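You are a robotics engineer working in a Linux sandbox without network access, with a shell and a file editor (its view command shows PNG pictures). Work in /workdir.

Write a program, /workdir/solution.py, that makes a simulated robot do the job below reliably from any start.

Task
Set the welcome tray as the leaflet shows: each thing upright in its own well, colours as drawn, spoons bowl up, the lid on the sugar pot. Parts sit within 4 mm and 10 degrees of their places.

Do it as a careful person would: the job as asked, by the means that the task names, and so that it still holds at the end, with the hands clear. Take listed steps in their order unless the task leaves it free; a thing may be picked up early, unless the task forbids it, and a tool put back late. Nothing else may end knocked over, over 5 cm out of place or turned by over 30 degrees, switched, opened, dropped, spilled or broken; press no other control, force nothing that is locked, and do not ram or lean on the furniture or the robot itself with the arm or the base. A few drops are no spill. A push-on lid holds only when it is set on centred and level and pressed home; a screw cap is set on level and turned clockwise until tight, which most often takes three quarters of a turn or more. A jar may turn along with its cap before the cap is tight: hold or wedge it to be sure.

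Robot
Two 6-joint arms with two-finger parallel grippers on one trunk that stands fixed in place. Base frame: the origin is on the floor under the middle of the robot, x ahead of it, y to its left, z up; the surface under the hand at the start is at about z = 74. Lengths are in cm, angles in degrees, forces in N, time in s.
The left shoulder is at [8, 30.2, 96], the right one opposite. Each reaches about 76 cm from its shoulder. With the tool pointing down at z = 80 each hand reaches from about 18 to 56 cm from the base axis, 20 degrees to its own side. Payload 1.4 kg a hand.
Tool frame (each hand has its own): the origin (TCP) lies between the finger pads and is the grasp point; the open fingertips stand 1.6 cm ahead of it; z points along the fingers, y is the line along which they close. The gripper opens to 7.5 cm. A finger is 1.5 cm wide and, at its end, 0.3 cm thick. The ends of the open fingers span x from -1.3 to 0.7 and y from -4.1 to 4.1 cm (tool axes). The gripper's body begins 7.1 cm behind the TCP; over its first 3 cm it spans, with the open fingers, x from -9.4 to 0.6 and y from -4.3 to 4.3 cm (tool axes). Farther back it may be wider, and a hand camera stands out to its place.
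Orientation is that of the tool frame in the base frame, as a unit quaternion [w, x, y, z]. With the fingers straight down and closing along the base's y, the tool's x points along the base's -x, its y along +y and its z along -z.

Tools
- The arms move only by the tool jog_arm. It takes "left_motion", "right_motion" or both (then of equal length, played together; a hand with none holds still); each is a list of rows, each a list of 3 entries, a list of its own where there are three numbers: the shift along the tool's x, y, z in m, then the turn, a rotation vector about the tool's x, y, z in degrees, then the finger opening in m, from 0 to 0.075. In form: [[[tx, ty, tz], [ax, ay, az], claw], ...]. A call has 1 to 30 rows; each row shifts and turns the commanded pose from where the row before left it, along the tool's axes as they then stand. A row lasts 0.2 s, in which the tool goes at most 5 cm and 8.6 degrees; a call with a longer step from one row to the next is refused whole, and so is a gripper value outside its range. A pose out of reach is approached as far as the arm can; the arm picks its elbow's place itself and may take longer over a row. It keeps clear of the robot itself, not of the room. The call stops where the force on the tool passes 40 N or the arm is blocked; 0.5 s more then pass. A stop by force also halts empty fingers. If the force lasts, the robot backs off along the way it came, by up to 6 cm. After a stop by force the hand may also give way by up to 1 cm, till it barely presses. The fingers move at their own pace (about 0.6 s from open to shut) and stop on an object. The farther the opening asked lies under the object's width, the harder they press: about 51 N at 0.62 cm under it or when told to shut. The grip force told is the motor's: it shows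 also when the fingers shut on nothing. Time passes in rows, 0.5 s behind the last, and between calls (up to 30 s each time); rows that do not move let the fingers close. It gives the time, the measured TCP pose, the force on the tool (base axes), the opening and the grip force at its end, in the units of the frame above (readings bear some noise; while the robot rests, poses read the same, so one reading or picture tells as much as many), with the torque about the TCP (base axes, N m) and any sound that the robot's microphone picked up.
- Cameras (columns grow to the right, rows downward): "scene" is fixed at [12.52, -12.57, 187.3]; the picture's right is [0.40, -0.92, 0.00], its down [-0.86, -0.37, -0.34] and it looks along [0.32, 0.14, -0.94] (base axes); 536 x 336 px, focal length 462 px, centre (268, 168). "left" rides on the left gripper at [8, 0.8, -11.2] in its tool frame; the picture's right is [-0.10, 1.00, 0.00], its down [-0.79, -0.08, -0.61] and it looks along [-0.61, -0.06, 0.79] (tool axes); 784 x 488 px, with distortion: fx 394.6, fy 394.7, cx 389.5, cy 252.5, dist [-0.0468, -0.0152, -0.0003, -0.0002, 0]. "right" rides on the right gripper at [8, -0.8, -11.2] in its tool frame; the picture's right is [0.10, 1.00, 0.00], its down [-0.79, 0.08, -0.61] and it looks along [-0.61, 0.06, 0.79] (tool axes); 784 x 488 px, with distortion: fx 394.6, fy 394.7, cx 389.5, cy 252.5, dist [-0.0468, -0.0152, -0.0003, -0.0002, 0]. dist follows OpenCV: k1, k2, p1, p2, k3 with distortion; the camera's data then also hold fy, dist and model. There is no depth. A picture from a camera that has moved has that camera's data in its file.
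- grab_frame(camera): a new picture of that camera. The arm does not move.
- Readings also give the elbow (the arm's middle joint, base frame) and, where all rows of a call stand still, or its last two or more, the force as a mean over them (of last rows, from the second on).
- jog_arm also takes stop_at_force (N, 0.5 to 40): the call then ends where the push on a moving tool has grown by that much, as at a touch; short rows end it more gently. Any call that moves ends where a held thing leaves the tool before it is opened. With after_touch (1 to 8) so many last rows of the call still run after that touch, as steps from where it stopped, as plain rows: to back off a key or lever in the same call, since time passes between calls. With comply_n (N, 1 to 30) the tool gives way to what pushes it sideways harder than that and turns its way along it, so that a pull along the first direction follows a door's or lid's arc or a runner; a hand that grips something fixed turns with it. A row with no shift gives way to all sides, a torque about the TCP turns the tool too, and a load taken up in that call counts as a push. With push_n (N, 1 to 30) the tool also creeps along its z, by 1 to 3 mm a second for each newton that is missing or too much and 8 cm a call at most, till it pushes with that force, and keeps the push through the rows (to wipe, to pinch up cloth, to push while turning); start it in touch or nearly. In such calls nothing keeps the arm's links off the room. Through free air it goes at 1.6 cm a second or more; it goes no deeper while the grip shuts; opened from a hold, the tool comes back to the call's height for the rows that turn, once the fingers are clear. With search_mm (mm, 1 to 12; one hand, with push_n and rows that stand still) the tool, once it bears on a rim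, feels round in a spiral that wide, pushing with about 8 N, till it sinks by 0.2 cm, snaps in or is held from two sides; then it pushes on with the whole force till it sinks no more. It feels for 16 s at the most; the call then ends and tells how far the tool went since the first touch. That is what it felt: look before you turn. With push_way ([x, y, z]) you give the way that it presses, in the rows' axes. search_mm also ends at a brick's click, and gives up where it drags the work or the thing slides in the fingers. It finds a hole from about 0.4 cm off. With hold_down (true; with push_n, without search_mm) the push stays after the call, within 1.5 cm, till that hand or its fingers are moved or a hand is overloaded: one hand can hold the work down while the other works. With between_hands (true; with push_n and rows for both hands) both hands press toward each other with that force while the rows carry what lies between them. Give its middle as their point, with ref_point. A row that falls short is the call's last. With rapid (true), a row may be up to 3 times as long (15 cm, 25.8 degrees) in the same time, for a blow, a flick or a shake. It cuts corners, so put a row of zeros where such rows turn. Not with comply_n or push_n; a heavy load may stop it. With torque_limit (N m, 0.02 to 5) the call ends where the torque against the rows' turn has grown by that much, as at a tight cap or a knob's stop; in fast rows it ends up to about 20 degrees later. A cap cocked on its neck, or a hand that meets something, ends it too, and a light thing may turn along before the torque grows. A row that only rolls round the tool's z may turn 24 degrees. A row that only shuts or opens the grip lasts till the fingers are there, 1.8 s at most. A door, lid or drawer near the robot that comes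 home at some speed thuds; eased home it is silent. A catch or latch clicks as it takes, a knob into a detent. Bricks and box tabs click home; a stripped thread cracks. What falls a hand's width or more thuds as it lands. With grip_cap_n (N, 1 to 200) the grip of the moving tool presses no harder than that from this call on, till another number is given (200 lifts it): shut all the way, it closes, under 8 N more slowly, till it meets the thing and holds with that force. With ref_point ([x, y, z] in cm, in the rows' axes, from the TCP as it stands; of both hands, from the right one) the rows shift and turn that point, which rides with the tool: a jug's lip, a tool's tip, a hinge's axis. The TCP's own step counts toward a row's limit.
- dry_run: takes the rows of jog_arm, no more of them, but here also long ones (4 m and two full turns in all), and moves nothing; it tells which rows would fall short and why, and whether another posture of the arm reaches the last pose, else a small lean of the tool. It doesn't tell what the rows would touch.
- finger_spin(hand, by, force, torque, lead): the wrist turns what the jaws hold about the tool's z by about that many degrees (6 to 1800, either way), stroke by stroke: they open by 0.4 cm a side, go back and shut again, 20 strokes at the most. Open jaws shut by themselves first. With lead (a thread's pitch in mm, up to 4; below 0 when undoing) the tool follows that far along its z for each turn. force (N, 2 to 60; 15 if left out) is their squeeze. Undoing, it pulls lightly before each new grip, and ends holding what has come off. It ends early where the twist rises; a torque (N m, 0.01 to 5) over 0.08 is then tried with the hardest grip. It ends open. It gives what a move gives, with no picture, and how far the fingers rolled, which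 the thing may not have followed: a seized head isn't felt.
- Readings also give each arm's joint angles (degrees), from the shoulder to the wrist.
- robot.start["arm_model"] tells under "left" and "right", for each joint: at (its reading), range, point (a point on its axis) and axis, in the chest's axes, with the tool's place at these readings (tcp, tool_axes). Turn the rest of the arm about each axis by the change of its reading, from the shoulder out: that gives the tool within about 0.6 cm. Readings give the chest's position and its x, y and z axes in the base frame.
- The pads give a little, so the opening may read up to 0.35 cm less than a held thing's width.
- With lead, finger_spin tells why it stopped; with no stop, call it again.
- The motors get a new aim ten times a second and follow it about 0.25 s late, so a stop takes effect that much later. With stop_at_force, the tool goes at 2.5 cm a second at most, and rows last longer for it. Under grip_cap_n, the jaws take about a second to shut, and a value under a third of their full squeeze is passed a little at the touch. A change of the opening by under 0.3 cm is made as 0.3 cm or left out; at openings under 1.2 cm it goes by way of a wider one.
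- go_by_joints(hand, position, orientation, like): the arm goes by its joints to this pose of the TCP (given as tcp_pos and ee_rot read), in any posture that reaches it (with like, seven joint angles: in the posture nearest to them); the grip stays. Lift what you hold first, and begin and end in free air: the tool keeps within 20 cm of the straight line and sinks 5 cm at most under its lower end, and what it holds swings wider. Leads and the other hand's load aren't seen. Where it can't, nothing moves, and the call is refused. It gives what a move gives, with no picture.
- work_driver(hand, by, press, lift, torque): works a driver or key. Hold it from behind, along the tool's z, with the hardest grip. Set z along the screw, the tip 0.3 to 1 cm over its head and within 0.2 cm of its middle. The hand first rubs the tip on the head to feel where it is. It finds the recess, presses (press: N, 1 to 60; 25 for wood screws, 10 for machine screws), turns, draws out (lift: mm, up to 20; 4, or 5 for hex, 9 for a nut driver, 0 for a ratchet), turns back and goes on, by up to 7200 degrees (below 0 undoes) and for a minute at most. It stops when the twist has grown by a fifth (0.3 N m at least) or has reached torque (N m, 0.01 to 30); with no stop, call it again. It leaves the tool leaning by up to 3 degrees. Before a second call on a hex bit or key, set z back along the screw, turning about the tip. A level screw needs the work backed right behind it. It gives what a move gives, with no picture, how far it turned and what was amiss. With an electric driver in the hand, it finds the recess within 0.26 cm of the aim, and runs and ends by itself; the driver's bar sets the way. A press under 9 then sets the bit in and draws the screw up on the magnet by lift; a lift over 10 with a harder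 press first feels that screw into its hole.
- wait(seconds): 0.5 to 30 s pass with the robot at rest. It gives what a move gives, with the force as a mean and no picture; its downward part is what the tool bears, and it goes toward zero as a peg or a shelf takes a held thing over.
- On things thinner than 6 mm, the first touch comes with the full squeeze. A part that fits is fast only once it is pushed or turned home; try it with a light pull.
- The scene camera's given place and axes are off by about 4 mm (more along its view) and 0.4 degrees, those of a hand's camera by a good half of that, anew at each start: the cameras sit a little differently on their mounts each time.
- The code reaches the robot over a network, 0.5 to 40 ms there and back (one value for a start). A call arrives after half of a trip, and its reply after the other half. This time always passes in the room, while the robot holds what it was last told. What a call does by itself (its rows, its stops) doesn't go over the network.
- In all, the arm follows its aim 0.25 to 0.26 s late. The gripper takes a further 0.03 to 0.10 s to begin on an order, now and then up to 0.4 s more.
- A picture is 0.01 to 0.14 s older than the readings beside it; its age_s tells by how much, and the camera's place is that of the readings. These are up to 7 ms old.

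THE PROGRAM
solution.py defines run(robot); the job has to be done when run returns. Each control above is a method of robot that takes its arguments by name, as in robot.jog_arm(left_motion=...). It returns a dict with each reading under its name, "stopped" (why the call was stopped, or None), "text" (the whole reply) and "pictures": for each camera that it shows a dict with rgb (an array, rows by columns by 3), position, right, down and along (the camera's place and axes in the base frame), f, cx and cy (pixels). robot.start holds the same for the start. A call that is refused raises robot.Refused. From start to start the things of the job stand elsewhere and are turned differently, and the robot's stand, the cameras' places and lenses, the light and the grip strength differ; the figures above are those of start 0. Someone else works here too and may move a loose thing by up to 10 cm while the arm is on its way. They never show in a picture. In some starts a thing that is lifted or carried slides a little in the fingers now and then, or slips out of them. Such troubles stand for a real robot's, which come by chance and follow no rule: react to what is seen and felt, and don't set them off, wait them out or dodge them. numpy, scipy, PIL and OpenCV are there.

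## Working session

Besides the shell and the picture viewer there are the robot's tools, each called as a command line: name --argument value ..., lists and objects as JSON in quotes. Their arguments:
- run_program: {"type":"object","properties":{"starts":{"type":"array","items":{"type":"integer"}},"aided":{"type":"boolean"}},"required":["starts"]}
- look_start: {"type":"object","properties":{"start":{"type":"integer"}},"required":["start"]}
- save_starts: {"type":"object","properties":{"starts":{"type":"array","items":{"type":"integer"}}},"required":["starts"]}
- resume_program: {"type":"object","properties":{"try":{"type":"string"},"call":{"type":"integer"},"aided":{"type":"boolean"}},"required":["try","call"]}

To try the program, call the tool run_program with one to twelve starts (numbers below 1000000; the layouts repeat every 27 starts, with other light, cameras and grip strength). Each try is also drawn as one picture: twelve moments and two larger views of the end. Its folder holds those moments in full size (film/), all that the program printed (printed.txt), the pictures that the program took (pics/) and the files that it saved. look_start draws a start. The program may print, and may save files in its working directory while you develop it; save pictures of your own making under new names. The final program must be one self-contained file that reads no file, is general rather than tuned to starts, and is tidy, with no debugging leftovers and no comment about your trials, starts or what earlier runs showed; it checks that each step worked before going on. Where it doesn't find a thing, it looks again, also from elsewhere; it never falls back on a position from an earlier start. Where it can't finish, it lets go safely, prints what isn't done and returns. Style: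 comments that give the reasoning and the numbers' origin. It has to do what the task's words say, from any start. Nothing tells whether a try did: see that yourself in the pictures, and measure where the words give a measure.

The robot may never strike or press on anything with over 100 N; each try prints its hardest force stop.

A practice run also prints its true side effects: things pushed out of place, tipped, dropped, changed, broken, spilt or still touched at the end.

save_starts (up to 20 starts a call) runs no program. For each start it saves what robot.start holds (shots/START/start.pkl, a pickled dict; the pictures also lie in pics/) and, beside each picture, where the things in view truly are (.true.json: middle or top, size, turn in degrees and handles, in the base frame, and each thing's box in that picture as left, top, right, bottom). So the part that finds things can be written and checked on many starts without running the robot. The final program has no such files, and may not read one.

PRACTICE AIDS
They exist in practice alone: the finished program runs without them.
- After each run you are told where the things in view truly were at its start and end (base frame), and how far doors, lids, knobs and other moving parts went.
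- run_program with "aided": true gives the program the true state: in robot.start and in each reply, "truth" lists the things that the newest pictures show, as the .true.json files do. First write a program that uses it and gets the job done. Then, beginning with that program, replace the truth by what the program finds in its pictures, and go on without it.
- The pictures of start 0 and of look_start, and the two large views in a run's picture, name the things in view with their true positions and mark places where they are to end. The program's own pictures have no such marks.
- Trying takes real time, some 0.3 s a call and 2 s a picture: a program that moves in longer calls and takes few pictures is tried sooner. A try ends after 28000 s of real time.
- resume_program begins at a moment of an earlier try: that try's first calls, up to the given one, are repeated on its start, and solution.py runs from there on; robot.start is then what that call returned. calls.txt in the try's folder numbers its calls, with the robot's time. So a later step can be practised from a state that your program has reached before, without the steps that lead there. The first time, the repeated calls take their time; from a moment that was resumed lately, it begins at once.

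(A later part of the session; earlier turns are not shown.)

```bash
cd /workdir; cat src/10_geometry.py src/20_world.py src/25_kinds.py
```

```text
"""Sets the welcome tray as its leaflet shows.

The tray is the measuring standard: its wells have a known layout, so every picture that shows
some of it tells where the hand's camera truly is.  These sightings calibrate each arm while it
works.  Things are found by colour and measured by fitting their outlines.  A planner chooses a
grip that suits both the place where a thing stands and its well; where there is none (the thing
lies on its side, or only the other arm reaches the well) it sets the thing down on the mat first.

Lengths are in cm and angles in degrees.  Poses are 4 x 4 matrices in the tray's frame: origin
under the tray's middle, axes and heights as in the base frame.  A small displacement is six
numbers: a shift, then a rotation vector about the pose's own origin, both along the tray's axes.
"""
import copy
import functools
import itertools

import cv2
import numpy as np
from scipy.spatial import ConvexHull
from scipy.spatial.transform import Rotation

X, Y, Z = np.eye(3)


class Trouble(Exception):
    """A step did not work; the caller looks again and tries anew."""


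# ---------------------------------------------------------------------------------- geometry

def turn(axis, angle):
    """Pose (or array of poses) that turns about a unit axis."""
    a = np.radians(np.asarray(angle, float))[..., None, None]
    k = np.zeros((4, 4))
    k[:3, :3] = skew(axis)
    return np.eye(4) + np.sin(a) * k + (1 - np.cos(a)) * (k @ k)


def shift(x=0.0, y=0.0, z=0.0):
    """Pose (or array of poses) that only shifts."""
    p = np.stack(np.broadcast_arrays(x, y, z), -1)
    m = np.tile(np.eye(4), p.shape[:-1] + (1, 1))
    m[..., :3, 3] = p
    return m


def skew(v):
    return np.array([[0, -v[2], v[1]], [v[2], 0, -v[0]], [-v[1], v[0], 0.0]])


def inv(m):
    return np.linalg.inv(m)


def apply(m, points):
    return points @ np.swapaxes(m[..., :3, :3], -1, -2) + (m[..., None, :3, 3] if m.ndim > 2 else m[:3, 3])


def unit(v):
    return v / (np.linalg.norm(v, axis=-1, keepdims=True) + 1e-12)


def angle_between(a, b):
    return np.degrees(np.arccos(np.clip((unit(a) * unit(b)).sum(-1), -1, 1)))


def nudge(m, step):
    """The pose after a small displacement."""
    out = np.eye(4)
    out[:3, :3] = cv2.Rodrigues(np.radians(step[3:]))[0] @ m[:3, :3]
    out[:3, 3] = m[:3, 3] + step[:3]
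    return out


def between(a, b):
    """The displacement that leads from pose a to pose b."""
    spin = Rotation.from_matrix(b[:3, :3] @ a[:3, :3].T).as_rotvec(degrees=True)
    return np.r_[b[:3, 3] - a[:3, 3], spin]


def lever(arm):
    """Maps a displacement about one point to the same displacement about a point `arm` from it."""
    m = np.eye(6)
    m[:3, 3:] = -skew(arm) * np.radians(1)
    return m


def spread(cm, degrees):
    """Covariance of a displacement; each argument is one number or one per axis."""
    return np.diag(np.r_[np.broadcast_to(cm, 3), np.broadcast_to(degrees, 3)] ** 2.0)


def grid(*axes):
    """All combinations of the given values, one row each."""
    return np.stack([a.ravel() for a in np.meshgrid(*axes, indexing="ij")], -1).astype(float)


class Solid:
    """A convex body, given by its corners."""

    def __init__(self, corners, colour=None):
        self.corners = np.asarray(corners, float)
        self.hull = ConvexHull(self.corners)
        self.planes = np.unique(self.hull.equations.round(5), axis=0)
        self.colour = colour

    def depth(self, points):
        """How far points lie inside; outside, it is no less than minus their distance."""
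        return -(points @ self.planes[:, :3].T + self.planes[:, 3]).max(-1)

    def hides(self, pose, eye, points, grow=0.0):
        """Which points lie behind this body, seen from the eye."""
        back = inv(pose)
        eye, rays = apply(back, eye), (points - eye) @ back[:3, :3].T
        slope = rays @ self.planes[:, :3].T
        room = grow - self.planes[:, :3] @ eye - self.planes[:, 3]
        with np.errstate(divide="ignore", invalid="ignore"):
            reach = room / slope
        enter = np.where(slope < 0, reach, 0).max(1)
        leave = np.where(slope >= 0, reach, 1).min(1)
        return (enter < leave) & (enter < 1)


def block(x, y, z, colour=None):
    return Solid(grid(x, y, z), colour)


def lathe(profile, colour=None):
    """A round body from (radius, height) pairs; 32 sides stay within 0.15 mm of a circle."""
    a = np.linspace(0, 2 * np.pi, 32, endpoint=False)
    return Solid(np.vstack([np.c_[r * np.cos(a), r * np.sin(a), np.full(32, z)] for r, z in profile]), colour)


# -------------------------------------------------------------------------------- kinematics
# Link lengths and ranges are those of robot.start["arm_model"].  The joints are counted here
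# the same way for both arms: swing (to the left), shoulder, elbow, wrist pitch, wrist side
# swing (to the left) and roll; with all of them at zero the tool points straight ahead.

SIDE = {"left": 1, "right": -1}
UPPER_ARM, FOREARM, ELBOW_OFFSET, WRIST, HAND, CRANK = 26.4, 24.5, 6.0, 7.4, 16.63, 4.4
REACH = UPPER_ARM + np.hypot(FOREARM, ELBOW_OFFSET)
# The elbow is kept 21 degrees from straight (which is at -76): there a few millimetres of
# reach make several degrees, also at the wrist, which therefore keeps 3 degrees from its stop.
JOINT_LOW = np.array([-125.0, -85, -55, -88, -85, -118])
JOINT_HIGH = np.array([125.0, 116, 84, 85, 85, 118])
TOOL_AT_ZERO = shift(HAND, 0, -CRANK) @ turn(Y, 90)


def forward(q):
    """Frames of the six joints and the tool, in the frame of the arm's foot."""
    q = np.moveaxis(np.asarray(q, float), -1, 0)
    frames = [turn(Z, q[0])]
    for offset, axis, angle in (((2, 0, 0), Y, q[1]), ((0, 0, UPPER_ARM), Y, q[2]),
                                ((FOREARM, 0, ELBOW_OFFSET), Y, q[3]), ((WRIST, 0, 0), Z, q[4]),
                                ((0, 0, 0), X, q[5])):
        frames.append(frames[-1] @ shift(*offset) @ turn(axis, angle))
    return frames + [frames[-1] @ TOOL_AT_ZERO]


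def bend_arm(out, up):
    """Shoulder and elbow angles that bring the wrist so far out and up; NaN beyond reach."""
    lower = REACH - UPPER_ARM
    with np.errstate(invalid="ignore"):
        bend = np.arccos((out ** 2 + up ** 2 - UPPER_ARM ** 2 - lower ** 2) / (2 * UPPER_ARM * lower))
    shoulder = np.arctan2(out, up) - np.arctan2(lower * np.sin(bend), UPPER_ARM + lower * np.cos(bend))
    return np.degrees(shoulder), np.degrees(bend + np.arctan2(ELBOW_OFFSET, FOREARM)) - 90


def inverse(tool):
    """Joint angles for tool poses in the frame of the arm's foot; NaN beyond reach."""
    x, z = tool[..., :3, 0], tool[..., :3, 2]
    w = tool[..., :3, 3] - HAND * z - CRANK * x
    swing = np.arctan2(w[..., 1], w[..., 0])
    out = np.stack([np.cos(swing), np.sin(swing), 0 * swing], -1)
    pitch = np.arctan2(-z[..., 2], (z * out).sum(-1))
    side = np.arcsin(np.clip((z * np.cross(Z, out)).sum(-1), -1, 1))
    shoulder, elbow = bend_arm((w * out).sum(-1) - 2 - WRIST * np.cos(pitch), w[..., 2] + WRIST * np.sin(pitch))
    unrolled = -np.sin(pitch)[..., None] * out - np.cos(pitch)[..., None] * Z
    roll = np.arctan2((x * np.cross(z, unrolled)).sum(-1), (x * unrolled).sum(-1))
    swing, pitch, side, roll = np.degrees([swing, pitch, side, roll])
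    return np.stack([swing, shoulder, elbow, pitch - shoulder - elbow, side, roll], -1)


def to_column(q):
    """Joint angles as swing, wrist out, wrist up, tool pitch, side swing, roll: good for paths."""
    q = np.moveaxis(np.asarray(q, float), -1, 0)
    a, b = np.radians(q[1]), np.radians(q[1] + q[2])
    out = UPPER_ARM * np.sin(a) + FOREARM * np.cos(b) + ELBOW_OFFSET * np.sin(b)
    up = UPPER_ARM * np.cos(a) - FOREARM * np.sin(b) + ELBOW_OFFSET * np.cos(b)
    return np.stack([q[0], out, up, q[1] + q[2] + q[3], q[4], q[5]], -1)


def from_column(c):
    c = np.moveaxis(np.asarray(c, float), -1, 0)
    shoulder, elbow = bend_arm(c[1], c[2])
    return np.stack([c[0], shoulder, elbow, c[3] - shoulder - elbow, c[4], c[5]], -1)


# ------------------------------------------------------------------------- the fixed furniture
# All of it is measured from pictures, in the tray's frame.

TABLE_Z, MAT_Z, TRAY_Z, RACK_Z = 74.0, 75.2, 77.4, 77.2
TRAY = ((-11.3, 11.3), (-18.0, 18.0))
MAT = ((-21.1, 11.0), (-42.9, 42.9))
RACK = ((7.4, 11.0), (-42.0, -20.5))
TABLE = ((-25.5, 14.0), (-57.0, 57.0))               # the part of it where things may lie
FURNITURE = [block(*TRAY, (MAT_Z, TRAY_Z)), block(*MAT, (TABLE_Z, MAT_Z)), block(*RACK, (MAT_Z, RACK_Z))]
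CLOTHS = ((14.0, 40.0), (-60.0, -2.0), 79.5)         # the duster and the shirts behind the mat
LEAFLET = np.array([0.866, 0.0, -0.5, 25.3])         # it leans back by 30 degrees and stands behind this plane
LEAFLET_SPAN = (-3.0, 48.0)
PLATFORM = ((-9.0, 15.6), (-42.0, 42.0), 85.2)       # the arms' common foot plate, in the base frame

# The wells in the leaflet's order: x, y, depth, then the radius, or half the length along x and along y.
WELLS = {
    "blue tea": (6.05, 14.2, 1.6, 1.2, 2.4), "green tea": (6.05, 8.4, 1.6, 1.2, 2.4), "yellow tea": (6.05, 2.6, 1.6, 1.2, 2.4),
    "shortbread 1": (6.05, -3.6, 1.6, 0.9, 1.6), "shortbread 2": (6.05, -8.0, 1.6, 0.9, 1.6), "milk": (6.05, -14.2, 1.6, 2.2),
    "card": (10.25, 2.0, 0.9, 0.16, 4.6),
    "red jam": (-0.75, 14.2, 1.4, 2.1), "orange jam": (-0.75, 8.0, 1.4, 2.1), "purple jam": (-0.75, 1.8, 1.4, 2.1),
    "pot": (-0.15, -5.4, 1.2, 2.7), "spoon 1": (-0.55, -11.4, 1.8, 0.2, 0.48), "spoon 2": (-0.55, -15.4, 1.8, 0.2, 0.48),
    "gold capsule 1": (-7.55, 15.2, 1.2, 1.63), "teal capsule 1": (-7.55, 10.2, 1.2, 1.63),
    "gold capsule 2": (-7.55, 5.2, 1.2, 1.63), "teal capsule 2": (-7.55, 0.2, 1.2, 1.63),
    "cup 1": (-7.35, -5.8, 1.2, 2.92), "cup 2": (-7.35, -14.0, 1.2, 2.92),
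}
# The rack's slots, in which the spoons and the card stand at first.
SLOTS = {"spoon 3": (9.27, -22.75, 1.6, 0.2, 0.48), "spoon 4": (9.27, -27.55, 1.6, 0.2, 0.48), "card 2": (9.07, -36.75, 1.6, 0.16, 4.6)}
STEPS = [step for well in WELLS for step in ((well, "lid") if well == "pot" else (well,))]

# Where a thing stands when it is seated, and how deep below the rim.  The cups' handles point to
# the robot.  The lid's plug reaches 0.7 cm into the pot, which is 4 cm high.
SEATS = {name: (shift(x, y, rim - depth) @ turn(Z, 180 * ("cup" in name)), depth)
         for holes, rim in ((WELLS, TRAY_Z), (SLOTS, RACK_Z)) for name, (x, y, depth, *_) in holes.items()}
SEATS["lid"] = (SEATS["pot"][0] @ shift(z=4.0 - 0.7), 0.7)


def sort_of(seat):
    return seat.rstrip(" 1234")


def inside(points, area, margin=0.0):
    (x0, x1), (y0, y1) = area[:2]
    x, y = points[..., 0], points[..., 1]
    return (x > x0 - margin) & (x < x1 + margin) & (y > y0 - margin) & (y < y1 + margin)


def height_maps():
    """The furniture's height for each millimetre of the table: with the holes closed, and open.

    The holes are made 2.5 mm wider all round, so that a roughly known thing still sinks in.
    """
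    xs, ys = (np.arange(low + 0.05, high, 0.1) for low, high in TABLE)
    points = grid(xs, ys).reshape(len(xs), len(ys), 2)
    tops = np.select([inside(points, TRAY), inside(points, RACK), inside(points, MAT)], [TRAY_Z, RACK_Z, MAT_Z], TABLE_Z)
    floors = tops.copy()
    for x, y, depth, *size in [*WELLS.values(), *SLOTS.values()]:
        off = abs(points - (x, y))
        floors[((off - size).max(-1) if len(size) == 2 else np.linalg.norm(off, axis=-1) - size[0]) < 0.25] -= depth
    return tops, floors


TOPS, FLOORS = height_maps()


def ground_height(points, heights=FLOORS):
    i, j = (np.clip((points[..., k] - TABLE[k][0]) * 10, 0, heights.shape[k] - 1).astype(int) for k in (0, 1))
    return heights[i, j]


def landmark_edges():
    """Points on the wells' rims and the furniture's outlines.

    A row holds the point, the outward direction, how the colour changes going inward, and when
    the point is on the outline: 0 always, 1 if its side faces the camera, -1 if it faces away.
    """
    # A change of hue alone is not mistaken for the edge of a shadow.
    darker, redder = unit(np.array([[-1.0, -1, -1], [1, -0.2, -0.8]]))
    rows = []

    def sides(xs, ys, heights, changes, pitch):
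        corners = np.array([(xs[0], ys[0]), (xs[0], ys[1]), (xs[1], ys[1]), (xs[1], ys[0]), (xs[0], ys[0])])
        for a, b, outward, change in zip(corners, corners[1:], (-X, Y, X, -Y), changes):
            count = int(np.ceil(np.linalg.norm(b - a) / pitch))
            for t, (z, when) in itertools.product((np.arange(count) + 0.5) / count, heights):
                if change is not None:
                    rows.append(np.r_[a + (b - a) * t, z, outward, change, when])

    for x, y, _, *size in WELLS.values():
        if len(size) == 1:
            for a in np.linspace(0, 2 * np.pi, 28, endpoint=False):
                outward = np.array([np.cos(a), np.sin(a), 0])
                rows.append(np.r_[(x, y, TRAY_Z) + size[0] * outward, outward, darker, 0])
        else:
            sides((x - size[0], x + size[0]), (y - size[1], y + size[1]), [(TRAY_Z, 0)], [darker] * 4, 0.6)
    sides(*TRAY, [(TRAY_Z, -1), (MAT_Z + 0.15, 1)], [redder, redder, darker, redder], 0.8)      # its shadow hides the foot
    sides(*MAT, [(MAT_Z, -1), (TABLE_Z, 1)], [-redder] * 4, 1.0)
    sides(*RACK, [(RACK_Z, -1), (MAT_Z + 0.15, 1)], [redder, redder, None, None], 1.0)
    return np.array(rows)


LANDMARKS = landmark_edges()


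# ------------------------------------------------------------------------------------ the hand
# A finger as the cameras show it: at each z of the tool, the x of its back edge and its
# thickness.  Its front edge is straight.

FINGER = np.array([(1.6, -0.4, 0.3), (0.0, -1.75, 0.5), (-1.45, -2.7, 0.7), (-3.2, -3.8, 1.45), (-4.4, -6.3, 2.1),
                   (-5.0, -9.6, 2.4), (-6.5, -9.6, 2.7)])
FINGER_FRONT = 0.7
FULLY_OPEN = 7.5
# Its silhouette in its own hand's camera: x, distance from the pad's face, z.
FINGER_OUTLINE = np.array([(-3.76, 0, -3.2), (-1.72, 0, 0.02), (-0.46, 0, 1.4), (0.6, 0, 1.42), (0.6, 0.28, 1.42),
                           (0.75, 0.66, -1.45), (0.75, 1.56, -3.6)])


def finger_pieces(width):
    """The corners of convex pieces that make up both fingers."""
    return [np.array([(x, side * (width / 2 + y), z) for z, back, thick in FINGER[k:k + 2]
                      for x in (back, FINGER_FRONT) for y in (0, thick)])
            for side in (1, -1) for k in range(len(FINGER) - 1)]


def shut_hand():
    """Balls (x, y, z, radius, finger) that cover the hand: points on the fingers, larger ones behind."""
    balls = []
    for z in (1.6, 0.8, 0.0, -0.7, -1.45, -2.3, -3.2, -4.4, -5.0):
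        back, thick = (np.interp(-z, -FINGER[:, 0], FINGER[:, k]) for k in (1, 2))
        for x in np.linspace(back, FINGER_FRONT, int(np.ceil((FINGER_FRONT - back) / 1.7)) + 1):
            balls += [(x, side * y, z, 0, side) for side in (1, -1) for y in (0, thick)]
    balls += [(x, y, -7.5, 1.2, 0) for x in (-8.6, -6, -3, -0.4) for y in (-3.6, -1.2, 1.2, 3.6)]      # slide rail
    balls += [(-8.3, 0, -9.6, 1.9, 0)] + [(-CRANK, 0, z, 3.0, 0) for z in (-11, -14, -17)]            # motors
    balls += [(x, 0, -12, 0.9, 0) for x in (0, 1.5, 3, 4.5, 6)]                                        # camera rod
    balls += [(8.3, y, -12, 1.8, 0) for y in (-0.8, 0.8)]                                              # camera
    return np.array(balls, float)


SHUT_HAND = shut_hand()


def hand_balls(width):
    """The hand's balls (x, y, z, radius) at an opening, or at each of an array of openings."""
    return SHUT_HAND[:, :4] + np.asarray(width)[..., None, None] / 2 * SHUT_HAND[:, 4:] * (0, 1, 0, 0)


class Obstacles:
    """The room as upright prisms with rounded corners, so that straight up is always free."""

    def __init__(self, prisms):
        """A prism is x, y, heading, half length, half width, rounding radius, top."""
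        self.prisms = np.array(prisms, float).reshape(-1, 7)

    def distance(self, points):
        """From each point to the nearest prism or the leaflet, up to 5 cm; negative inside."""
        flat = points.reshape(-1, 3).astype(np.float32)
        near = np.maximum(-(flat @ LEAFLET[:3] + LEAFLET[3]),
                          np.maximum(LEAFLET_SPAN[0] - flat[:, 1], flat[:, 1] - LEAFLET_SPAN[1]))
        near = np.minimum(near, flat[:, 2] - TABLE_Z)
        for x, y, heading, a, b, radius, top in self.prisms.tolist():
            size = np.hypot(a, b) + radius + 5
            i = np.nonzero((flat[:, 2] < top + 5) & (abs(flat[:, 0] - x) < size) & (abs(flat[:, 1] - y) < size))[0]
            dx, dy, dz = (flat[i] - np.float32([x, y, top])).T
            c, s = np.cos(np.radians(heading)), np.sin(np.radians(heading))
            u, v = abs(c * dx + s * dy) - a, abs(c * dy - s * dx) - b
            side = np.hypot(np.maximum(u, 0), np.maximum(v, 0)) + np.minimum(np.maximum(u, v), 0) - radius
            gap = np.hypot(np.maximum(side, 0), np.maximum(dz, 0)) + np.minimum(np.maximum(side, dz), 0)
            near[i] = np.minimum(near[i], gap)
        return np.minimum(near, 5).reshape(points.shape[:-1])

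    def clearance(self, poses, balls):
        """The least room (up to 2 cm or more) around balls that ride on each of the poses."""
        return (self.distance(apply(poses, balls[..., :3])) - balls[..., 3]).min(-1)


def prism(xs, ys, top, frame=np.eye(4)):
    x, y, _ = apply(frame, np.array([np.mean(xs), np.mean(ys), 0]))
    return (x, y, np.degrees(np.arctan2(frame[1, 0], frame[0, 0])), np.ptp(xs) / 2, np.ptp(ys) / 2, 0, top)


# --------------------------------------------------------------------------- the sorts of things

class Kind:
    """The shape and colours of one sort of thing.  Its origin is under its middle, x is its front."""

    def __init__(self, solids, marks=(), rests=(), symmetry=0, rims=()):
        """`marks` are (colour, test of points) pairs, `rests` the ways to lie beside standing upright.

        `symmetry` is how often it looks the same in a full turn about its z; 0 stands for round.
        `rims` are the radii of circles that show on its top.
        """
        self.solids, self.rests, self.symmetry = solids, [np.eye(4), *rests], symmetry
        self.hull = Solid(np.vstack([s.corners for s in solids]))
        self.height = self.hull.corners[:, 2].max()
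        self.middle = np.array([0, 0, self.height / 2])
        self.stands = np.ptp(self.hull.corners[:, 0]) > 1          # a flatter thing falls over
        self.size = np.linalg.norm(self.hull.corners - self.middle, axis=1).max()
        self.outlined = solids + [lathe([(r, self.height + 0.03), (r, self.height + 0.04)], solids[0].colour) for r in rims]

        # Points on the surface, from a sequence that spreads any number of the first ones evenly.
        faces = np.vstack([s.corners[s.hull.simplices] for s in solids])
        owner = np.concatenate([np.full(len(s.hull.simplices), k) for k, s in enumerate(solids)])
        normals = np.vstack([s.hull.equations[:, :3] for s in solids])
        order = np.lexsort((np.arctan2(normals[:, 1], normals[:, 0]).round(2), normals[:, 2].round(1), owner))
        faces, owner, normals = faces[order], owner[order], normals[order]
        sides = faces[:, 1:] - faces[:, :1]
        area = np.cumsum(np.linalg.norm(np.cross(sides[:, 0], sides[:, 1]), axis=1)) / 2
        draws = (0.5 + np.arange(SKIN)[:, None] * np.array([0.618034, 0.414214, 0.732051])) % 1
        k, uv = np.searchsorted(area, draws[:, 0] * area[-1]), draws[:, 1:]
        uv = np.where(uv.sum(1, keepdims=True) > 1, 1 - uv, uv)
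        self.points = faces[k, 0] + (uv[..., None] * sides[k]).sum(1)
        self.areas = normals[k] * area[-1] / SKIN
        self.colours = np.array([COLOURS.index(s.colour) for s in solids])[owner[k]]
        for colour, test in marks:
            self.colours[test(*self.points.T)] = COLOURS.index(colour)
        self.bare = np.ones((len(SIGHTS), SKIN), bool)        # from which sides no other solid hides a point
        for (j, solid), (row, sight) in itertools.product(enumerate(solids * (len(solids) > 1)), zip(self.bare, SIGHTS)):
            row[owner[k] != j] &= ~solid.hides(np.eye(4), 100 * sight, self.points[owner[k] != j], 0.01)
        corners = self.hull.corners[self.hull.hull.vertices]
        self.bumpers = np.vstack([corners[::1 if len(corners) < 30 else 2], self.points[:120]])


SKIN = 1200
SIGHTS = np.array([turn(Z, 137.5 * k)[:3, :3] @ (np.sqrt(1 - z * z), 0, z) for k, z in enumerate(np.linspace(-1, 1, 200))])
ON_FACE, ON_SIDE, ON_HEAD = turn(Y, 90), turn(X, 90), turn(X, 180)


def carton(depth, width, height, colour, dot_z, dot_radius):
    """The white dot on both faces tells the top from the bottom."""
    dot = ("white", lambda x, y, z: np.hypot(y, z - dot_z) < dot_radius)
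    return Kind([block((-depth / 2, depth / 2), (-width / 2, width / 2), (0, height), colour)], [dot],
                [ON_FACE, ON_SIDE, ON_HEAD], 2)


def jar(colour):
    return Kind([lathe([(1.8, 0), (1.97, 0.2), (1.97, 3.3), (1.8, 3.5)], colour + " jam"),
                 lathe([(2.0, 3.5), (2.0, 4.3), (1.9, 4.4)], colour)], rests=[ON_FACE, ON_HEAD])


def capsule(colour):
    return Kind([lathe([(1.25, 0), (1.42, 0.17), (1.55, 2.88)], colour), lathe([(1.8, 2.88), (1.8, 3.0)], colour)],
                rests=[turn(Y, 84), ON_HEAD])


def oval(half_x, half_y, low, high, colour):
    a, b = np.radians(grid(np.arange(0, 360, 30), np.arange(-90, 91, 22.5))).T
    return Solid(np.c_[half_x * np.cos(b) * np.cos(a), half_y * np.cos(b) * np.sin(a),
                       (low + high + (high - low) * np.sin(b)) / 2], colour)


def slab(corners, thickness, colour):
    """A plate with these (x, z) corners."""
    return Solid([(x, side * thickness / 2, z) for x, z in corners for side in (1, -1)], colour)


HANDLE = Kind([slab(corners, 0.55, "white") for corners in (
    [(2.85, 4.3), (2.85, 4.85), (4.4, 4.85), (4.4, 4.3)], [(4.4, 1.8), (4.4, 4.85), (4.95, 4.3), (4.95, 2.35)],
    [(2.85, 1.8), (2.85, 2.35), (4.4, 2.35), (4.4, 1.8)])])
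KINDS = {
    **{colour + " tea": carton(2.2, 4.6, 6.4, colour, 4.95, 0.85) for colour in ("blue", "green", "yellow")},
    "shortbread": carton(1.6, 3.0, 7.6, "red", 6.35, 0.58),
    "milk": Kind([lathe([(1.9, 0), (2.1, 0.25), (2.1, 5.9), (1.8, 6.9), (1.3, 7.6)], "white"),
                  lathe([(1.42, 8.05), (1.42, 9.1), (1.35, 9.2)], "sky")], rests=[ON_FACE]),
    "card": Kind([block((-0.1, 0.1), (-4.5, 4.5), (0, 10.5), "paper")], rests=[ON_FACE], symmetry=1),
    **{colour + " jam": jar(colour) for colour in ("red", "orange", "purple")},
    "pot": Kind([lathe([(2.4, 0), (2.6, 0.2), (2.6, 3.9), (2.5, 4.0)], "celadon")],
                [("sugar", lambda x, y, z: (z > 3.9) & (np.hypot(x, y) < 2.2))], [ON_FACE], rims=(2.2,)),
    "lid": Kind([lathe([(2.05, 0), (2.05, 0.7)], "celadon"), lathe([(2.6, 0.7), (2.6, 1.0), (0.7, 1.45)], "celadon"),
                 lathe([(0.65, 1.45), (0.65, 2.55), (0.5, 2.7)], "celadon")], rests=[turn(Y, 140)]),
    "spoon": Kind([block((-0.1, 0.1), (-0.4, 0.4), (0, 7.6), "steel"), oval(0.25, 1.1, 7.3, 10.7, "steel")],
                  rests=[ON_FACE], symmetry=1),
    **{colour + " capsule": capsule(colour) for colour in ("gold", "teal")},
    "cup": Kind([lathe([(2.65, 0), (2.85, 0.25), (2.85, 5.7), (2.8, 5.8)], "white"), *HANDLE.solids],
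                rests=[turn(X, 90) @ turn(Z, a) for a in (-35, 90, 215)] + [ON_HEAD], symmetry=1, rims=(2.62,)),
}
```

```bash
cd /workdir; cat src/50_arm.py
```

```text
# ------------------------------------------------------------------------------------- an arm

class Calibration:
    """Kalman filter for how an arm's true pose differs from what its motors read."""

    # Standard deviations beforehand, sized to the errors of some millimetres and 2 to 6 degrees.
    OFFSET, SAG, PLAY, FOOT, MOUNT, DRIFT = (slice(*s) for s in ((0, 6), (6, 12), (12, 18), (18, 24), (24, 30), (30, 36)))
    SIGMA = np.r_[1.2, 0.8, 0.8, 2.0, 2.0, 2.5,         # zero of each joint
                  0.01, 0.1, 0.1, 0.25, 0.25, 0.1,      # sag, in degrees per N m of the arm's weight
                  [0.07] * 6,                           # backlash
                  0.8, 0.8, 0.4, 0.5, 0.6, 0.6,         # the arm's foot against the tray
                  [0.25] * 3, [0.25] * 3,               # the camera on the hand
                  [0.04] * 3, [0.07] * 3]               # the rest, which changes with the posture

    def __init__(self, foot):
        self.nominal_foot = foot
        self.state = np.zeros(len(self.SIGMA))
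        self.doubt = np.diag(self.SIGMA ** 2)
        self.sightings = 0

    @property
    def foot(self):
        return nudge(self.nominal_foot, self.state[self.FOOT])

    @property
    def mount_error(self):
        return nudge(np.eye(4), self.state[self.MOUNT])

    @staticmethod
    def axes(frames):
        return np.stack([f[..., :3, k] for f, k in zip(frames, (2, 1, 1, 1, 2, 0))], -2)

    def weight_torques(self, frames):
        """Of the links' rough masses (kg) on each joint, in N m."""
        joints = np.stack([f[..., :3, 3] for f in frames[:6]], -2)
        hand = frames[5][..., :3, 3] + 6 * frames[5][..., :3, 0]
        loads = (((joints[..., 1, :] + joints[..., 2, :]) / 2, 1.5, 2), ((joints[..., 2, :] + joints[..., 3, :]) / 2, 1.0, 3),
                 (joints[..., 4, :], 0.5, 4), (hand, 1.0, 6))
        moment = sum(np.cross(at[..., None, :] - joints, -0.0981 * mass * Z) * (np.arange(6) < borne_by)[:, None]
                     for at, mass, borne_by in loads)
        return (moment * self.axes(frames)).sum(-1)

    def joint_error(self, q, play=0.0):
        s = self.state
        return s[self.OFFSET] + s[self.SAG] * self.weight_torques(forward(q)) + s[self.PLAY] * play

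    def predict(self, q, play, mount):
        """The camera's pose at the joint readings q, and its derivative by the state."""
        frames = [self.foot @ f for f in forward(q + self.joint_error(q, play))]
        tool = frames[6]
        camera = nudge(tool @ self.mount_error @ mount, self.state[self.DRIFT])
        eye = camera[:3, 3]
        joints = np.array([np.r_[np.cross(axis, eye - f[:3, 3]) * np.radians(1), axis]
                           for f, axis in zip(frames, self.axes(frames))]).T
        return camera, np.hstack([joints, joints * self.weight_torques(frames), joints * play, lever(eye - self.foot[:3, 3]),
                                  lever(eye - tool[:3, 3]) @ np.kron(np.eye(2), tool[:3, :3]), np.eye(6)])

    def moved(self, by):
        """What was learnt about the drift fades over some 30 degrees of joint travel."""
        keep = np.ones(len(self.state))
        keep[self.DRIFT] = np.exp(-np.linalg.norm(by) / 30)
        self.state *= keep
        self.doubt = self.doubt * np.outer(keep, keep) + np.diag(self.SIGMA ** 2 * (1 - keep ** 2))

    def learn(self, slope, step, information):
        """Takes in a fit that moved the camera by `step` from the prediction."""
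        # No picture is trusted beyond 0.2 mm and 0.04 degrees; the first ones less, as the
        # derivatives are still taken some degrees away from the truth.
        floor = spread(0.02, 0.04) * (100 if self.sightings < 2 else 1)
        before = slope @ self.doubt @ slope.T
        pull = (information + inv(before)) @ step
        gain = self.doubt @ slope.T @ inv(np.eye(6) + information @ (before + floor))
        self.state = self.state + gain @ pull
        self.doubt = self.doubt - gain @ information @ slope @ self.doubt
        self.doubt = (self.doubt + self.doubt.T) / 2
        self.sightings += 1


# Friction leaves each joint about so many degrees short of its aim.
LAG = np.array([0.1, 0.32, 0.16, 0.2, 0.2, 0.13])


class Arm:
    """One arm.  `joints`, `tool` and all targets are true values; only `read` and `aim` are the motors'."""

    def __init__(self, robot, name, base):
        self.robot, self.name = robot, name
        self.foot_in_base = shift(6, 30 * SIDE[name], 96)
        self.calibration = Calibration(base @ self.foot_in_base)
        self.play = np.zeros(6)
        self.reply = robot.start
        self.read = self.aim = self.to_joints(self.reading())
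        self.dragged = self.aim             # where friction alone would leave the joints
        self.bias = np.zeros(6)             # how far from there they read when nothing is in the way
        self.width = self.opening = min(robot.start[name + "_width"], FULLY_OPEN)
        picture = robot.start["pictures"][name]
        self.lens = Lens(picture)
        self.given_mount = inv(self.reading()) @ camera_pose(picture)
        self.mount = self.given_mount       # the camera's true pose on the fingers' frame
        self.mat_rgb = None
        self.load = None                    # the thing in the hand
        self.taken = self.hold = None       # its pose in the tool's frame when it was gripped, and now
        self.gripped = 0.0                  # the opening at which it is held; 0 once it has slipped out
        self.parked = False

    def reading(self):
        w, x, y, z = self.reply[self.name + "_ee_rot"]
        m = shift(*self.reply[self.name + "_tcp_pos"])
        m[:3, :3] = Rotation.from_quat([x, y, z, w]).as_matrix()
        return m

    def to_joints(self, tool_in_base):
        return inverse(inv(self.foot_in_base) @ tool_in_base)

    def note(self, read):
        """Takes a new joint reading.  Backlash changes sides within 0.3 degrees of travel."""
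        if np.isfinite(read).all():
            self.play = np.clip(self.play + (read - self.read) / 0.3, -1, 1)
            self.calibration.moved(read - self.read)
            self.read = read

    @property
    def flange(self):
        """From the end of the kinematic chain to the fingers' frame."""
        return self.calibration.mount_error @ self.given_mount @ inv(self.mount)

    @property
    def tool(self):
        return self.calibration.predict(self.read, self.play, self.given_mount)[0] @ inv(self.mount)

    @property
    def joints(self):
        return self.read + self.calibration.joint_error(self.read, self.play)

    def pose_at(self, q):
        return self.calibration.foot @ forward(q)[6] @ self.flange

    def solve(self, tools):
        return inverse(inv(self.calibration.foot) @ tools @ inv(self.flange))

    @property
    def stops(self):
        """The joints' lowest and highest angles; the true ones and the readings both have to keep within the ranges."""
        offset = self.calibration.state[Calibration.OFFSET]
        return JOINT_LOW + np.maximum(offset, 0), JOINT_HIGH + np.minimum(offset, 0)

    def slack(self, q):
        """Degrees to the nearest joint stop; -inf beyond reach."""
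        low, high = self.stops
        return np.nan_to_num(np.minimum(q - low, high - q).min(-1), nan=-np.inf)

    def within_reach(self, column):
        """Joint angles for column coordinates; the wrist is drawn in and tilted where it has to be."""
        low, high = self.stops
        column, reach = np.array(column), np.hypot(*to_column(low + 1)[1:3])
        column[..., 1] = np.minimum(column[..., 1], np.sqrt(np.maximum(reach ** 2 - column[..., 2] ** 2, 0)))
        q = from_column(column)
        q[..., 3] = np.clip(q[..., 3], low[3] + 1, high[3] - 1)
        return q

    def raised(self, q, by):
        return self.within_reach(to_column(q) + (0, 0, by, 0, 0, 0))

    def for_motors(self, q):
        return q - self.calibration.joint_error(q, self.play)

    def rows(self, aims):
        tools = forward(np.vstack([self.aim, aims]))[6]
        steps = inv(tools[:-1]) @ tools[1:]
        spins = Rotation.from_matrix(steps[:, :3, :3]).as_rotvec(degrees=True)
        return {self.name + "_motion": [[(s[:3, 3] / 100).tolist(), r.tolist(), self.opening / 100]
                                        for s, r in zip(steps, spins)]}

    def send(self, aims, **options):
        """Plays motor aims, one a row; raises Trouble if the arm was stopped or has lost its load."""
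        self.parked = False
        for k in range(0, len(aims), 30):
            part = aims[k:k + 30]
            self.reply = self.robot.jog_arm(**self.rows(part), **options)
            self.width = self.reply[self.name + "_width"]
            self.note(self.to_joints(self.reading()))
            for self.aim in part:
                self.dragged = np.clip(self.dragged, self.aim - LAG, self.aim + LAG)
            stopped = self.reply["stopped"] or ""
            if stopped:
                self.aim = self.dragged = self.read
            if self.gripped and ("left the tool" in stopped or self.width < min(0.3, self.gripped - 0.5)):
                self.gripped = 0.0
                raise Trouble(f"the {self.load.name} slipped out of the fingers")
            if stopped:
                raise Trouble(f"the {self.name} arm {stopped}")

    def paced(self, aims, pace):
        """Rows along a dense path of motor aims, of `pace` cm or 7.5 degrees at most.

        They start gently and end more gently still, so that the soft arm comes to rest without swinging.
        """
        aims = np.vstack([self.aim, aims])
        tools = forward(aims)[6]
        steps = inv(tools[:-1]) @ tools[1:]
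        spin = np.degrees(Rotation.from_matrix(steps[:, :3, :3]).magnitude())
        time = np.r_[0, np.cumsum(np.maximum(np.linalg.norm(steps[:, :3, 3], axis=1) / pace, spin / 7.5) + 1e-6)]
        for count in itertools.count(2):
            k = np.arange(count)
            ticks = np.cumsum(np.minimum(np.minimum((k + 1) / 2.5, ((count - k) / 3.5) ** 1.5), 1))
            if ticks[-1] >= time[-1]:
                ticks = np.r_[ticks / ticks[-1], 1] * time[-1]
                return np.stack([np.interp(ticks, time, column) for column in aims.T], 1)

    def follow(self, path, pace=4.0):
        """Travels along a dense path of joint angles."""
        self.send(self.paced(self.for_motors(path), pace))
        # Sag explains a centimetre; beyond that the controller has held the arm back.
        if np.linalg.norm(forward(self.aim)[6][:3, 3] - forward(self.read)[6][:3, 3]) > 2:
            self.aim = self.dragged = self.read
            raise Trouble(f"the {self.name} arm fell short")
        self.bias = self.dragged - self.read

    def rise(self, by):
        self.follow(np.linspace(self.joints, self.raised(self.joints, by), 8), 2.0)

    def travel_to(self, poses):
        """By how much the motors have to turn for the tool to go from where it is to these poses."""
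        path = self.solve(np.array([self.tool, *poses]))
        if self.slack(path[1:]).min() < -4 or not np.isfinite(path).all():
            raise Trouble(f"the {self.name} arm does not reach there")
        return self.for_motors(path[1:]) - self.for_motors(path[0])

    def glide(self, target, pace=1.2, touching=False):
        """Moves the tool straight to a pose near by, leading each joint by its lag.

        Against something in the way it presses with about 0.5 N for each millimetre left to go.
        """
        if not touching:
            self.bias = self.dragged - self.read
        here = self.tool
        step = between(here, target)
        path = self.read + self.bias + self.travel_to([nudge(here, t * step) for t in np.linspace(0, 1, 7)[1:]])
        way = np.clip((path[-1] - self.dragged) / 0.12, -1, 1)
        self.send(self.paced(path + LAG * way + (self.aim - self.dragged) * (1 - abs(way)), pace))

    def stir(self, radius):
        """Circles about the present aim, so that a thing pressed on a rim finds the opening."""
        angles = np.radians(np.arange(0, 481, 40))
        radii = radius * np.minimum(np.minimum(angles, angles[::-1]) / 1.2, 1)
        self.send(self.aim + self.travel_to(shift(radii * np.cos(angles), radii * np.sin(angles)) @ self.tool))

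    def relax(self):
        """Takes off whatever push the arm exerts; friction keeps it where it is."""
        self.send(self.paced([self.read + self.bias], 1.0))

    def open(self, opening, rows=2):
        self.opening, self.gripped = float(min(opening, FULLY_OPEN)), 0.0
        self.send([self.aim] * rows)

    def shut(self, force):
        self.opening = 0.0
        self.send([self.aim] * 4, grip_cap_n=force)

    def allows(self, path):
        """Whether the controller, which keeps the arm off the robot itself, would follow this path."""
        aims = self.paced(self.for_motors(path), 2.5)
        aims = aims[np.unique(np.linspace(0, len(aims) - 1, 30).round().astype(int))]
        try:
            return "fall short" not in self.robot.dry_run(**self.rows(aims))["text"]
        except self.robot.Refused:
            return False

    def balls(self):
        """Balls that cover the hand and what it holds."""
        balls = hand_balls(max(self.width, self.opening))
        if self.load:
            points = apply(self.hold, self.load.kind.bumpers)
            balls = np.vstack([balls, np.c_[points, np.zeros(len(points))]])
        return balls

    def look(self, blockers):
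        """Takes a picture, finds the camera's true pose from it and improves the calibration."""
        picture = self.robot.grab_frame(camera=self.name)["pictures"][self.name]
        self.note(self.to_joints(camera_pose(picture) @ inv(self.given_mount)))
        view = View(picture, None, self.mount, self.width)
        view.read, view.play = self.read, self.play
        if self.load:
            blockers = blockers + [(solid, self.tool @ self.hold, 0.4) for solid in self.load.kind.solids]
        cal = self.calibration
        guess, slope = cal.predict(self.read, self.play, self.given_mount)
        doubt = slope @ cal.doubt @ slope.T
        unsure = np.sqrt(np.trace(doubt[3:, 3:]))
        for tries, wider in ((60 if unsure > 2 else 8 if unsure > 0.6 else 1, 1), (12, 6)):
            information, count, share = align(view, guess, wider * doubt, blockers, tries)
            # While the arm is uncalibrated, only a wide view of the wells rules out a false fit.
            if share > 0.5 and count > (120 if unsure > 2 else 20 * wider ** 0.5):
                cal.learn(slope, between(guess, view.pose), information)
                break
        view.pose = cal.predict(self.read, self.play, self.given_mount)[0]
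        self.mat_rgb = view.classify(self.mat_rgb)
        return view

    def realign(self, view, blockers):
        """Sets the pose of an earlier view anew, with all that has been learnt since."""
        cal = copy.deepcopy(self.calibration)
        cal.moved(np.inf)
        guess, slope = cal.predict(view.read, view.play, self.given_mount)
        if align(view, guess, slope @ cal.doubt @ slope.T, blockers)[2] < 0.5:
            view.pose = guess
        self.mat_rgb = view.classify(self.mat_rgb)

    def find_fingers(self, views):
        """Fits the camera's place on the hand to the open fingers, which alone stay sharp in the views' mean."""
        mean = copy.copy(views[0])
        mean.rgb = np.mean([view.rgb for view in views], 0, dtype=np.float32)
        mean.free, mean.pose = self.lens.free_mask(), self.given_mount.copy()
        parts = []
        for side in (1, -1):
            corners = (FINGER_OUTLINE + self.width / 2 * Y) * (1, side, 1)
            for a, b, count in zip(corners, corners[1:], (14, 8, 3, 2, 10, 16)):
                parts += [(a + (b - a) * (k + 0.5) / count, side * unit(b - a)) for k in range(count)]
        points, along = np.array(parts).transpose(1, 0, 2)
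        outward = unit(np.cross(along, points - mean.eye))
        outward *= np.sign(outward[25, 2])          # point 25 is on a fingertip's end
        for span in narrowing(14) + [2.5] * 2:
            found, across, weight = mean.edges(points, along, outward, span, lambda c, *_: -c.sum(-1) / 1.7)
            miss, slope = mean.linearise(points, mean.eye, found, across)
            slope, w, firm = slope[:, :3], robust(miss, weight, span), np.eye(3) / 0.25 ** 2
            pull = slope.T * w @ miss + firm @ (self.given_mount[:3, 3] - mean.eye)
            mean.pose[:3, 3] += np.linalg.solve(slope.T * w @ slope + firm, pull)
        self.mount = mean.pose


def route(arm, start, end, room, balls, margin=1.5):
    """A dense path of joint angles between two postures that keeps clear of the room, or None.

    The lowest path is preferred, since a thing that slips out of the fingers then falls least.
    """
    a, b = to_column(start), to_column(end)
    ends = arm.pose_at(np.array([start, end]))
    clear = np.minimum(room.clearance(ends, balls), margin) - 0.1
    for rise, pull_in in ((0, 0), (2, 0), (4, 0), (6, 0), (8, 0), (11, 0), (8, 6), (12, 6), (15, 10), (18, 14)):
        top = max(a[2], b[2]) + rise
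        first, last = a.copy(), b.copy()
        first[2] = last[2] = top
        t = np.linspace(0, 1, 36)[:, None]
        across = first + (last - first) * t - pull_in * np.sin(np.pi * t) * (0, 1, 0, 0, 0, 0)
        up, down = (np.linspace(*pair, 2 + int(abs(pair[0][2] - pair[1][2]))) for pair in ((a, first), (last, b)))
        path = arm.within_reach(np.vstack([up, across, down]))
        path[0], path[-1] = start, end
        if arm.slack(path[2:-2]).min() < min(0, *arm.slack(path[[0, -1]])) or not np.isfinite(path).all():
            continue
        # Near its ends a path may be as tight as they are.
        poses = arm.pose_at(path)
        aside = np.linalg.norm(poses[:, None, :2, 3] - ends[:, :2, 3], axis=-1) + abs(path[:, None, 5] - path[[0, -1], 5]) / 10
        if (room.clearance(poses, balls) >= np.minimum((clear + 0.5 * np.maximum(aside - 0.3, 0)).min(1), margin)).all():
            return path
    return None
```

```bash
cd /workdir; cat src/55_plan.py
```

```text
# ------------------------------------------------------------------------------------ planning

# The tool's angle from a thing's axis; when it is positive, the camera's side is the lower one.
# Only -35 and 55 to 62 clear the table both while a thing lies and once it stands.
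LEANS = (-150, -120, -90, -60, -35, -28, -15, 0, 12, 24, 36, 46, 55, 62, 75, 90, 120, 150)
GRIP = [("tool", float, (4, 4)), ("width", float), ("span", float), ("cost", float)]
PAD = np.array([-0.2, 0, 0.6])   # the middle of the part of the pads that grips
TAKE, RELEASE = 1.0, 0.6         # by how much the fingers have to open beyond a thing's width, at least
CARD_PINCH = 9.9                 # the fingertips pinch the top 1.2 cm of the card, about this height
SLANT = 0.6                      # the sine of the steepest line along which the fingers may close


def grips(headings, width, heights, leans=LEANS, asides=(0,), depths=(PAD[2],), span=None, cost=0.0):
    """Tool poses in a thing's frame; of each list of places the first is the best.

    The pads hold the thing `width` apart, at the tool's z `depths`; on the way they pass its `span`.
    """
    return np.array([(shift(z=height) @ turn(Z, heading) @ shift(aside) @ turn(Y, 180 - lean) @ shift(-PAD[0], 0, -depth),
                      width, span or width, cost + 0.6 * i + 0.5 * abs(aside) + k)
                     for heading, lean, aside, (i, height), (k, depth)
                     in itertools.product(headings, leans, asides, enumerate(heights), enumerate(depths))], GRIP)


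def carton_grips(depth, width, heights):
    return np.r_[grips([0], width, heights, depths=(0.6, 1.1)),
                 grips([90], depth, heights, asides=(0, width / 4, -width / 4))]


GRIPS = {
    **{name: carton_grips(2.2, 4.6, (4.6, 5.4, 3.4)) for name in KINDS if "tea" in name},
    "shortbread": carton_grips(1.6, 3.0, (5.6, 6.5, 4.0)),
    "milk": np.r_[grips([0], 4.2, (4.9, 4.0)), grips([0], 2.85, [8.55], cost=3)],
    "card": grips([90, 270], 0.2, [CARD_PINCH + 0.4], asides=(0, 3, -3), span=1.0),
    **{name: grips([0], 4.0, (3.3, 3.8, 2.5)) for name in KINDS if "jam" in name},
    "pot": grips([0], 5.2, (3.0, 3.4)),
    "lid": grips([0], 1.3, [2.3], depths=[1.05]),
    "spoon": grips([0, 180], 2.1, [9.0]),
    **{name: grips([0], 3.4, (2.7, 2.2, 1.7), depths=(0.6, 1.1), span=3.6) for name in KINDS if "capsule" in name},
    "cup": grips(np.arange(0, 360, 15), 5.7, (4.4, 3.4)),
}


def way_up(tools, up=Z):
    """The steepest direction in which the fingers can leave a thing."""
    closing = tools[..., :3, 1]
    return unit(up - closing * (closing @ up)[..., None])


@functools.lru_cache(maxsize=None)
def usable_grips(name, up):
    """Which grips the open hand can take from above, if `up` is that direction in the thing's frame."""
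    kind, tools, up = KINDS[name], GRIPS[name]["tool"], unit(np.array(up))
    usable = (tools[:, :3, 2] @ up < -0.2) & (abs(tools[:, :3, 1] @ up) < SLANT)
    balls = hand_balls(GRIPS[name]["span"][usable] + TAKE)
    centres, way = apply(tools[usable], balls[..., :3]), way_up(tools[usable], up)
    depth = np.full(centres.shape[:2], -np.inf)
    for height in (0, 0.7, 1.5, 2.5, 4, 6, 8):
        points = centres + height * way[:, None]
        near = np.linalg.norm(points - kind.middle, axis=-1) < kind.size + balls[..., 3] + 0.3
        for solid in kind.solids:
            depth[near] = np.maximum(depth[near], solid.depth(points[near]))
    usable[usable] = (depth + balls[..., 3]).max(1, initial=-1) < -0.15
    return usable


def equivalents(kind, poses):
    """The poses spun about the thing's own axis in all ways that look the same."""
    return (poses[..., None, :, :] @ turn(Z, np.linspace(0, 360, kind.symmetry or 24, endpoint=False))).reshape(-1, 4, 4)


def askew(seat, tilt, lean=0.0):
    """The pose that the card would have in line with fingers of that tilt, while it has that lean in its slot.

    The card is held by its faces, and with the tool upright the slots are often out of reach.
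    So the tool tilts away from the robot, and the card stands askew between lightly shut fingers.
    """
    return SEATS[seat][0] @ turn(Y, -lean) @ shift(z=CARD_PINCH) @ turn(Y, lean - tilt) @ shift(z=-CARD_PINCH)


def on_free_spots(kind, attitudes, room):
    """The attitudes set down on the freest spots of the mat."""
    points = grid(*[np.arange(low + 2.5, high - 2.4, 1.0) for low, high in MAT], [85.0])
    walls = Obstacles([(*p[:6], 100) for p in room.prisms if p[6] > MAT_Z])
    merit = walls.distance(points) - 0.002 * abs(points[:, 1]) + 0.002 * points[:, 0]
    places = []
    for _ in range(20 if attitudes else 0):
        spot = points[merit.argmax()]
        merit[np.linalg.norm(points - spot, axis=1) < 6] = -np.inf
        poses = lowered(kind, shift(*spot) @ np.array(attitudes) @ shift(*-kind.middle))
        plans = apply(poses, kind.bumpers) * (1, 1, 0) + (0, 0, 85)
        places += list(poses[(walls.distance(plans).min(1) > 0.9) & inside(plans, MAT, -0.5).all(1)])
    return places


def headings(pose):
    """A pose's attitude, turned about the vertical in steps of 30 degrees."""
    return list(turn(Z, np.arange(0, 360, 30)) @ shift(*-pose[:3, 3]) @ pose)


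def resting_places(thing, room):
    """Where a thing may wait for another grip: upright if it can stand, and lying if it lies."""
    kind = thing.kind
    attitudes = headings(np.eye(4))[:12 // (kind.symmetry or 12) * kind.stands]
    if thing.pose[2, 2] < 0.7:
        attitudes += headings(levelled(kind, thing.pose)[0] if thing.pose[2, 2] > -0.7 else kind.rests[1])
    return on_free_spots(kind, attitudes, room)


def rate(arm, tools, openings, room, fussy, margin=1.0):
    """Joint angles and costs of tool poses; `fussy` weighs the lean, which spoils the camera's view.

    A pose needs 1.5 degrees to the joints' stops and 1.7 mm of room, times the `margin`.
    """
    joints = arm.solve(tools)
    slack = arm.slack(joints)
    i = np.nonzero(slack > 1.5 * margin)[0]
    slack[i] = np.minimum(slack[i], arm.slack(arm.solve(shift(z=3) @ tools[i])) + 2)
    i = np.nonzero(slack > 1.5 * margin)[0]
    cost = np.full(len(tools), np.inf)
    for part in np.array_split(i, 1 + len(i) // 3000):
        gap = np.minimum(room.clearance(tools[part], hand_balls(openings[part])), 1.5)
        lean = np.degrees(np.arctan2(-tools[part, 2, 0], -tools[part, 2, 2]))
        awkward = fussy[part] * (np.maximum(abs(lean - 10) - 15, 0) / 12) ** 2 + 8 * tools[part, 2, 1] ** 2
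        cost[part] = np.where(gap > 0.17 * margin, 1.2 / np.maximum(gap, 0.1) - 0.8 + 12 / (slack[part] + 1) + awkward, np.inf)
    return joints, cost


class Plan:
    """The cheapest chain of moves that brings a thing to one of its goals.

    A place is a set of equivalent poses: where the thing is, its goal, or a resting place.  The
    table lists which arm can hold it at which pose with which grip; a move joins two rows that
    share arm and grip.
    """
    START, GOAL = 0, 1
    MOVE = 10.0                   # the cost of one more move, against that of tight or awkward ones
    ROW = [("arm", int), ("pose", int), ("grip", int), ("joints", float, 6), ("cost", float)]

    def __init__(self, thing, goals, seat, arms, room, tried):
        """The `goals` are poses, in that `seat` if any; rows like those already `tried` cost more."""
        self.thing, self.arms, self.room, self.tried, self.grips = thing, arms, room, tried, GRIPS[thing.name]
        self.seats = {self.START: thing.seat, self.GOAL: seat}
        places = [[(thing.pose, 0.0)], [(pose, 0.0) for pose in goals]] + [[(pose, 0.0)] for pose in resting_places(thing, room)]
        for k, name in self.seats.items():
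            if name and thing.name == "card":
                places[k] = [(askew(name, tilt), tilt / 5) for tilt in range(9 * k, 37, 3)]
        entries = [(same, k, price) for k, place in enumerate(places) for pose, price in place
                   for same in equivalents(thing.kind, pose)]
        self.poses, self.place, self.price = (np.array(column) for column in zip(*entries))
        self.fussy = np.where(self.place == self.GOAL, 1.0, 0.6)
        self.table = self.rows(self.place <= self.GOAL)
        self.searched = False
        self.solve()

    def rows(self, which):
        usable = np.zeros((len(self.poses), len(self.grips)), bool)
        for k in np.nonzero(which)[0]:
            usable[k] = usable_grips(self.thing.name, tuple((self.poses[k, 2, :3] * 25).round() + 0.0))
        pose, grip = np.nonzero(usable)
        tools = self.poses[pose] @ self.grips["tool"][grip]
        openings = self.grips["span"][grip] + np.where(self.place[pose] == self.GOAL, RELEASE, TAKE)
        tables = []
        for k, arm in enumerate(self.arms):
            joints, cost = rate(arm, tools, openings, self.room, self.fussy[pose])
            table = np.zeros(len(pose), self.ROW)
            table["arm"], table["pose"], table["grip"] = k, pose, grip
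            table["joints"], table["cost"] = joints, cost + self.price[pose]
            tables.append(table[np.isfinite(cost)])
        table = np.concatenate(tables)
        for row in self.tried:
            table["cost"][self.like(table, row)] += 6
        return table

    @staticmethod
    def like(table, row):
        return (table["arm"] == row["arm"]) & (abs(table["joints"] - row["joints"]).max(1, initial=0) < 8)

    def solve(self):
        """Finds the cost to go from each place; resting places count only if there's no easy direct move."""
        t = self.table
        place = self.place[t["pose"]]
        self.to_go = np.full(self.place.max() + 1, np.inf)
        self.to_go[self.GOAL] = 0
        for _ in range(5):
            self.arrive = np.where(place == self.START, np.inf, t["cost"] + self.to_go[place])
            finish = np.full((len(self.arms), len(self.grips)), np.inf)
            np.minimum.at(finish, (t["arm"], t["grip"]), self.arrive)
            self.leave = self.MOVE + t["cost"] + self.grips["cost"][t["grip"]] + finish[t["arm"], t["grip"]]
            np.minimum.at(self.to_go, place, self.leave)
        self.cost = self.to_go[self.START]
        if self.cost > 2 * self.MOVE + 2 and not self.searched:
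            self.searched = True
            self.table = np.r_[t, self.rows(self.place > self.GOAL)]
            self.solve()

    def first_move(self):
        """The table's rows for taking the thing and for setting it down."""
        t = self.table
        take = t[np.where(self.place[t["pose"]] == self.START, self.leave, np.inf).argmin()]
        return take, t[np.where((t["arm"] == take["arm"]) & (t["grip"] == take["grip"]), self.arrive, np.inf).argmin()]

    def forbid(self, row):
        """Strikes out a row that proved impossible, and all with nearly the same posture."""
        self.table = self.table[~self.like(self.table, row)]
        self.solve()

    def targets(self, arm, opening, room):
        """Where to set the thing down as it really lies in the hand: pose, joint angles and place, best first."""
        # Setting it down anywhere, or back where it was, or however it hangs, is better than letting it fall.
        anyhow = on_free_spots(self.thing.kind, headings(arm.tool @ arm.hold), room)
        poses, place = np.array([*self.poses, *anyhow]), np.r_[self.place, np.full(len(anyhow), -1)]
        price = np.r_[self.price + np.minimum(self.to_go, 100)[self.place] + 100 * (self.place == self.START), np.full(len(anyhow), 1000)]
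        tools = poses @ inv(arm.hold)
        joints, cost = rate(arm, tools, np.full(len(tools), opening), room, np.r_[self.fussy, np.zeros(len(anyhow))], 0.1)
        cost += price
        cost[(tools[:, 2, 2] > -0.1) | (abs(tools[:, 2, 1]) > SLANT)] = np.inf
        return [(poses[k], joints[k], place[k]) for k in np.argsort(cost)[:np.isfinite(cost).sum()]]
```

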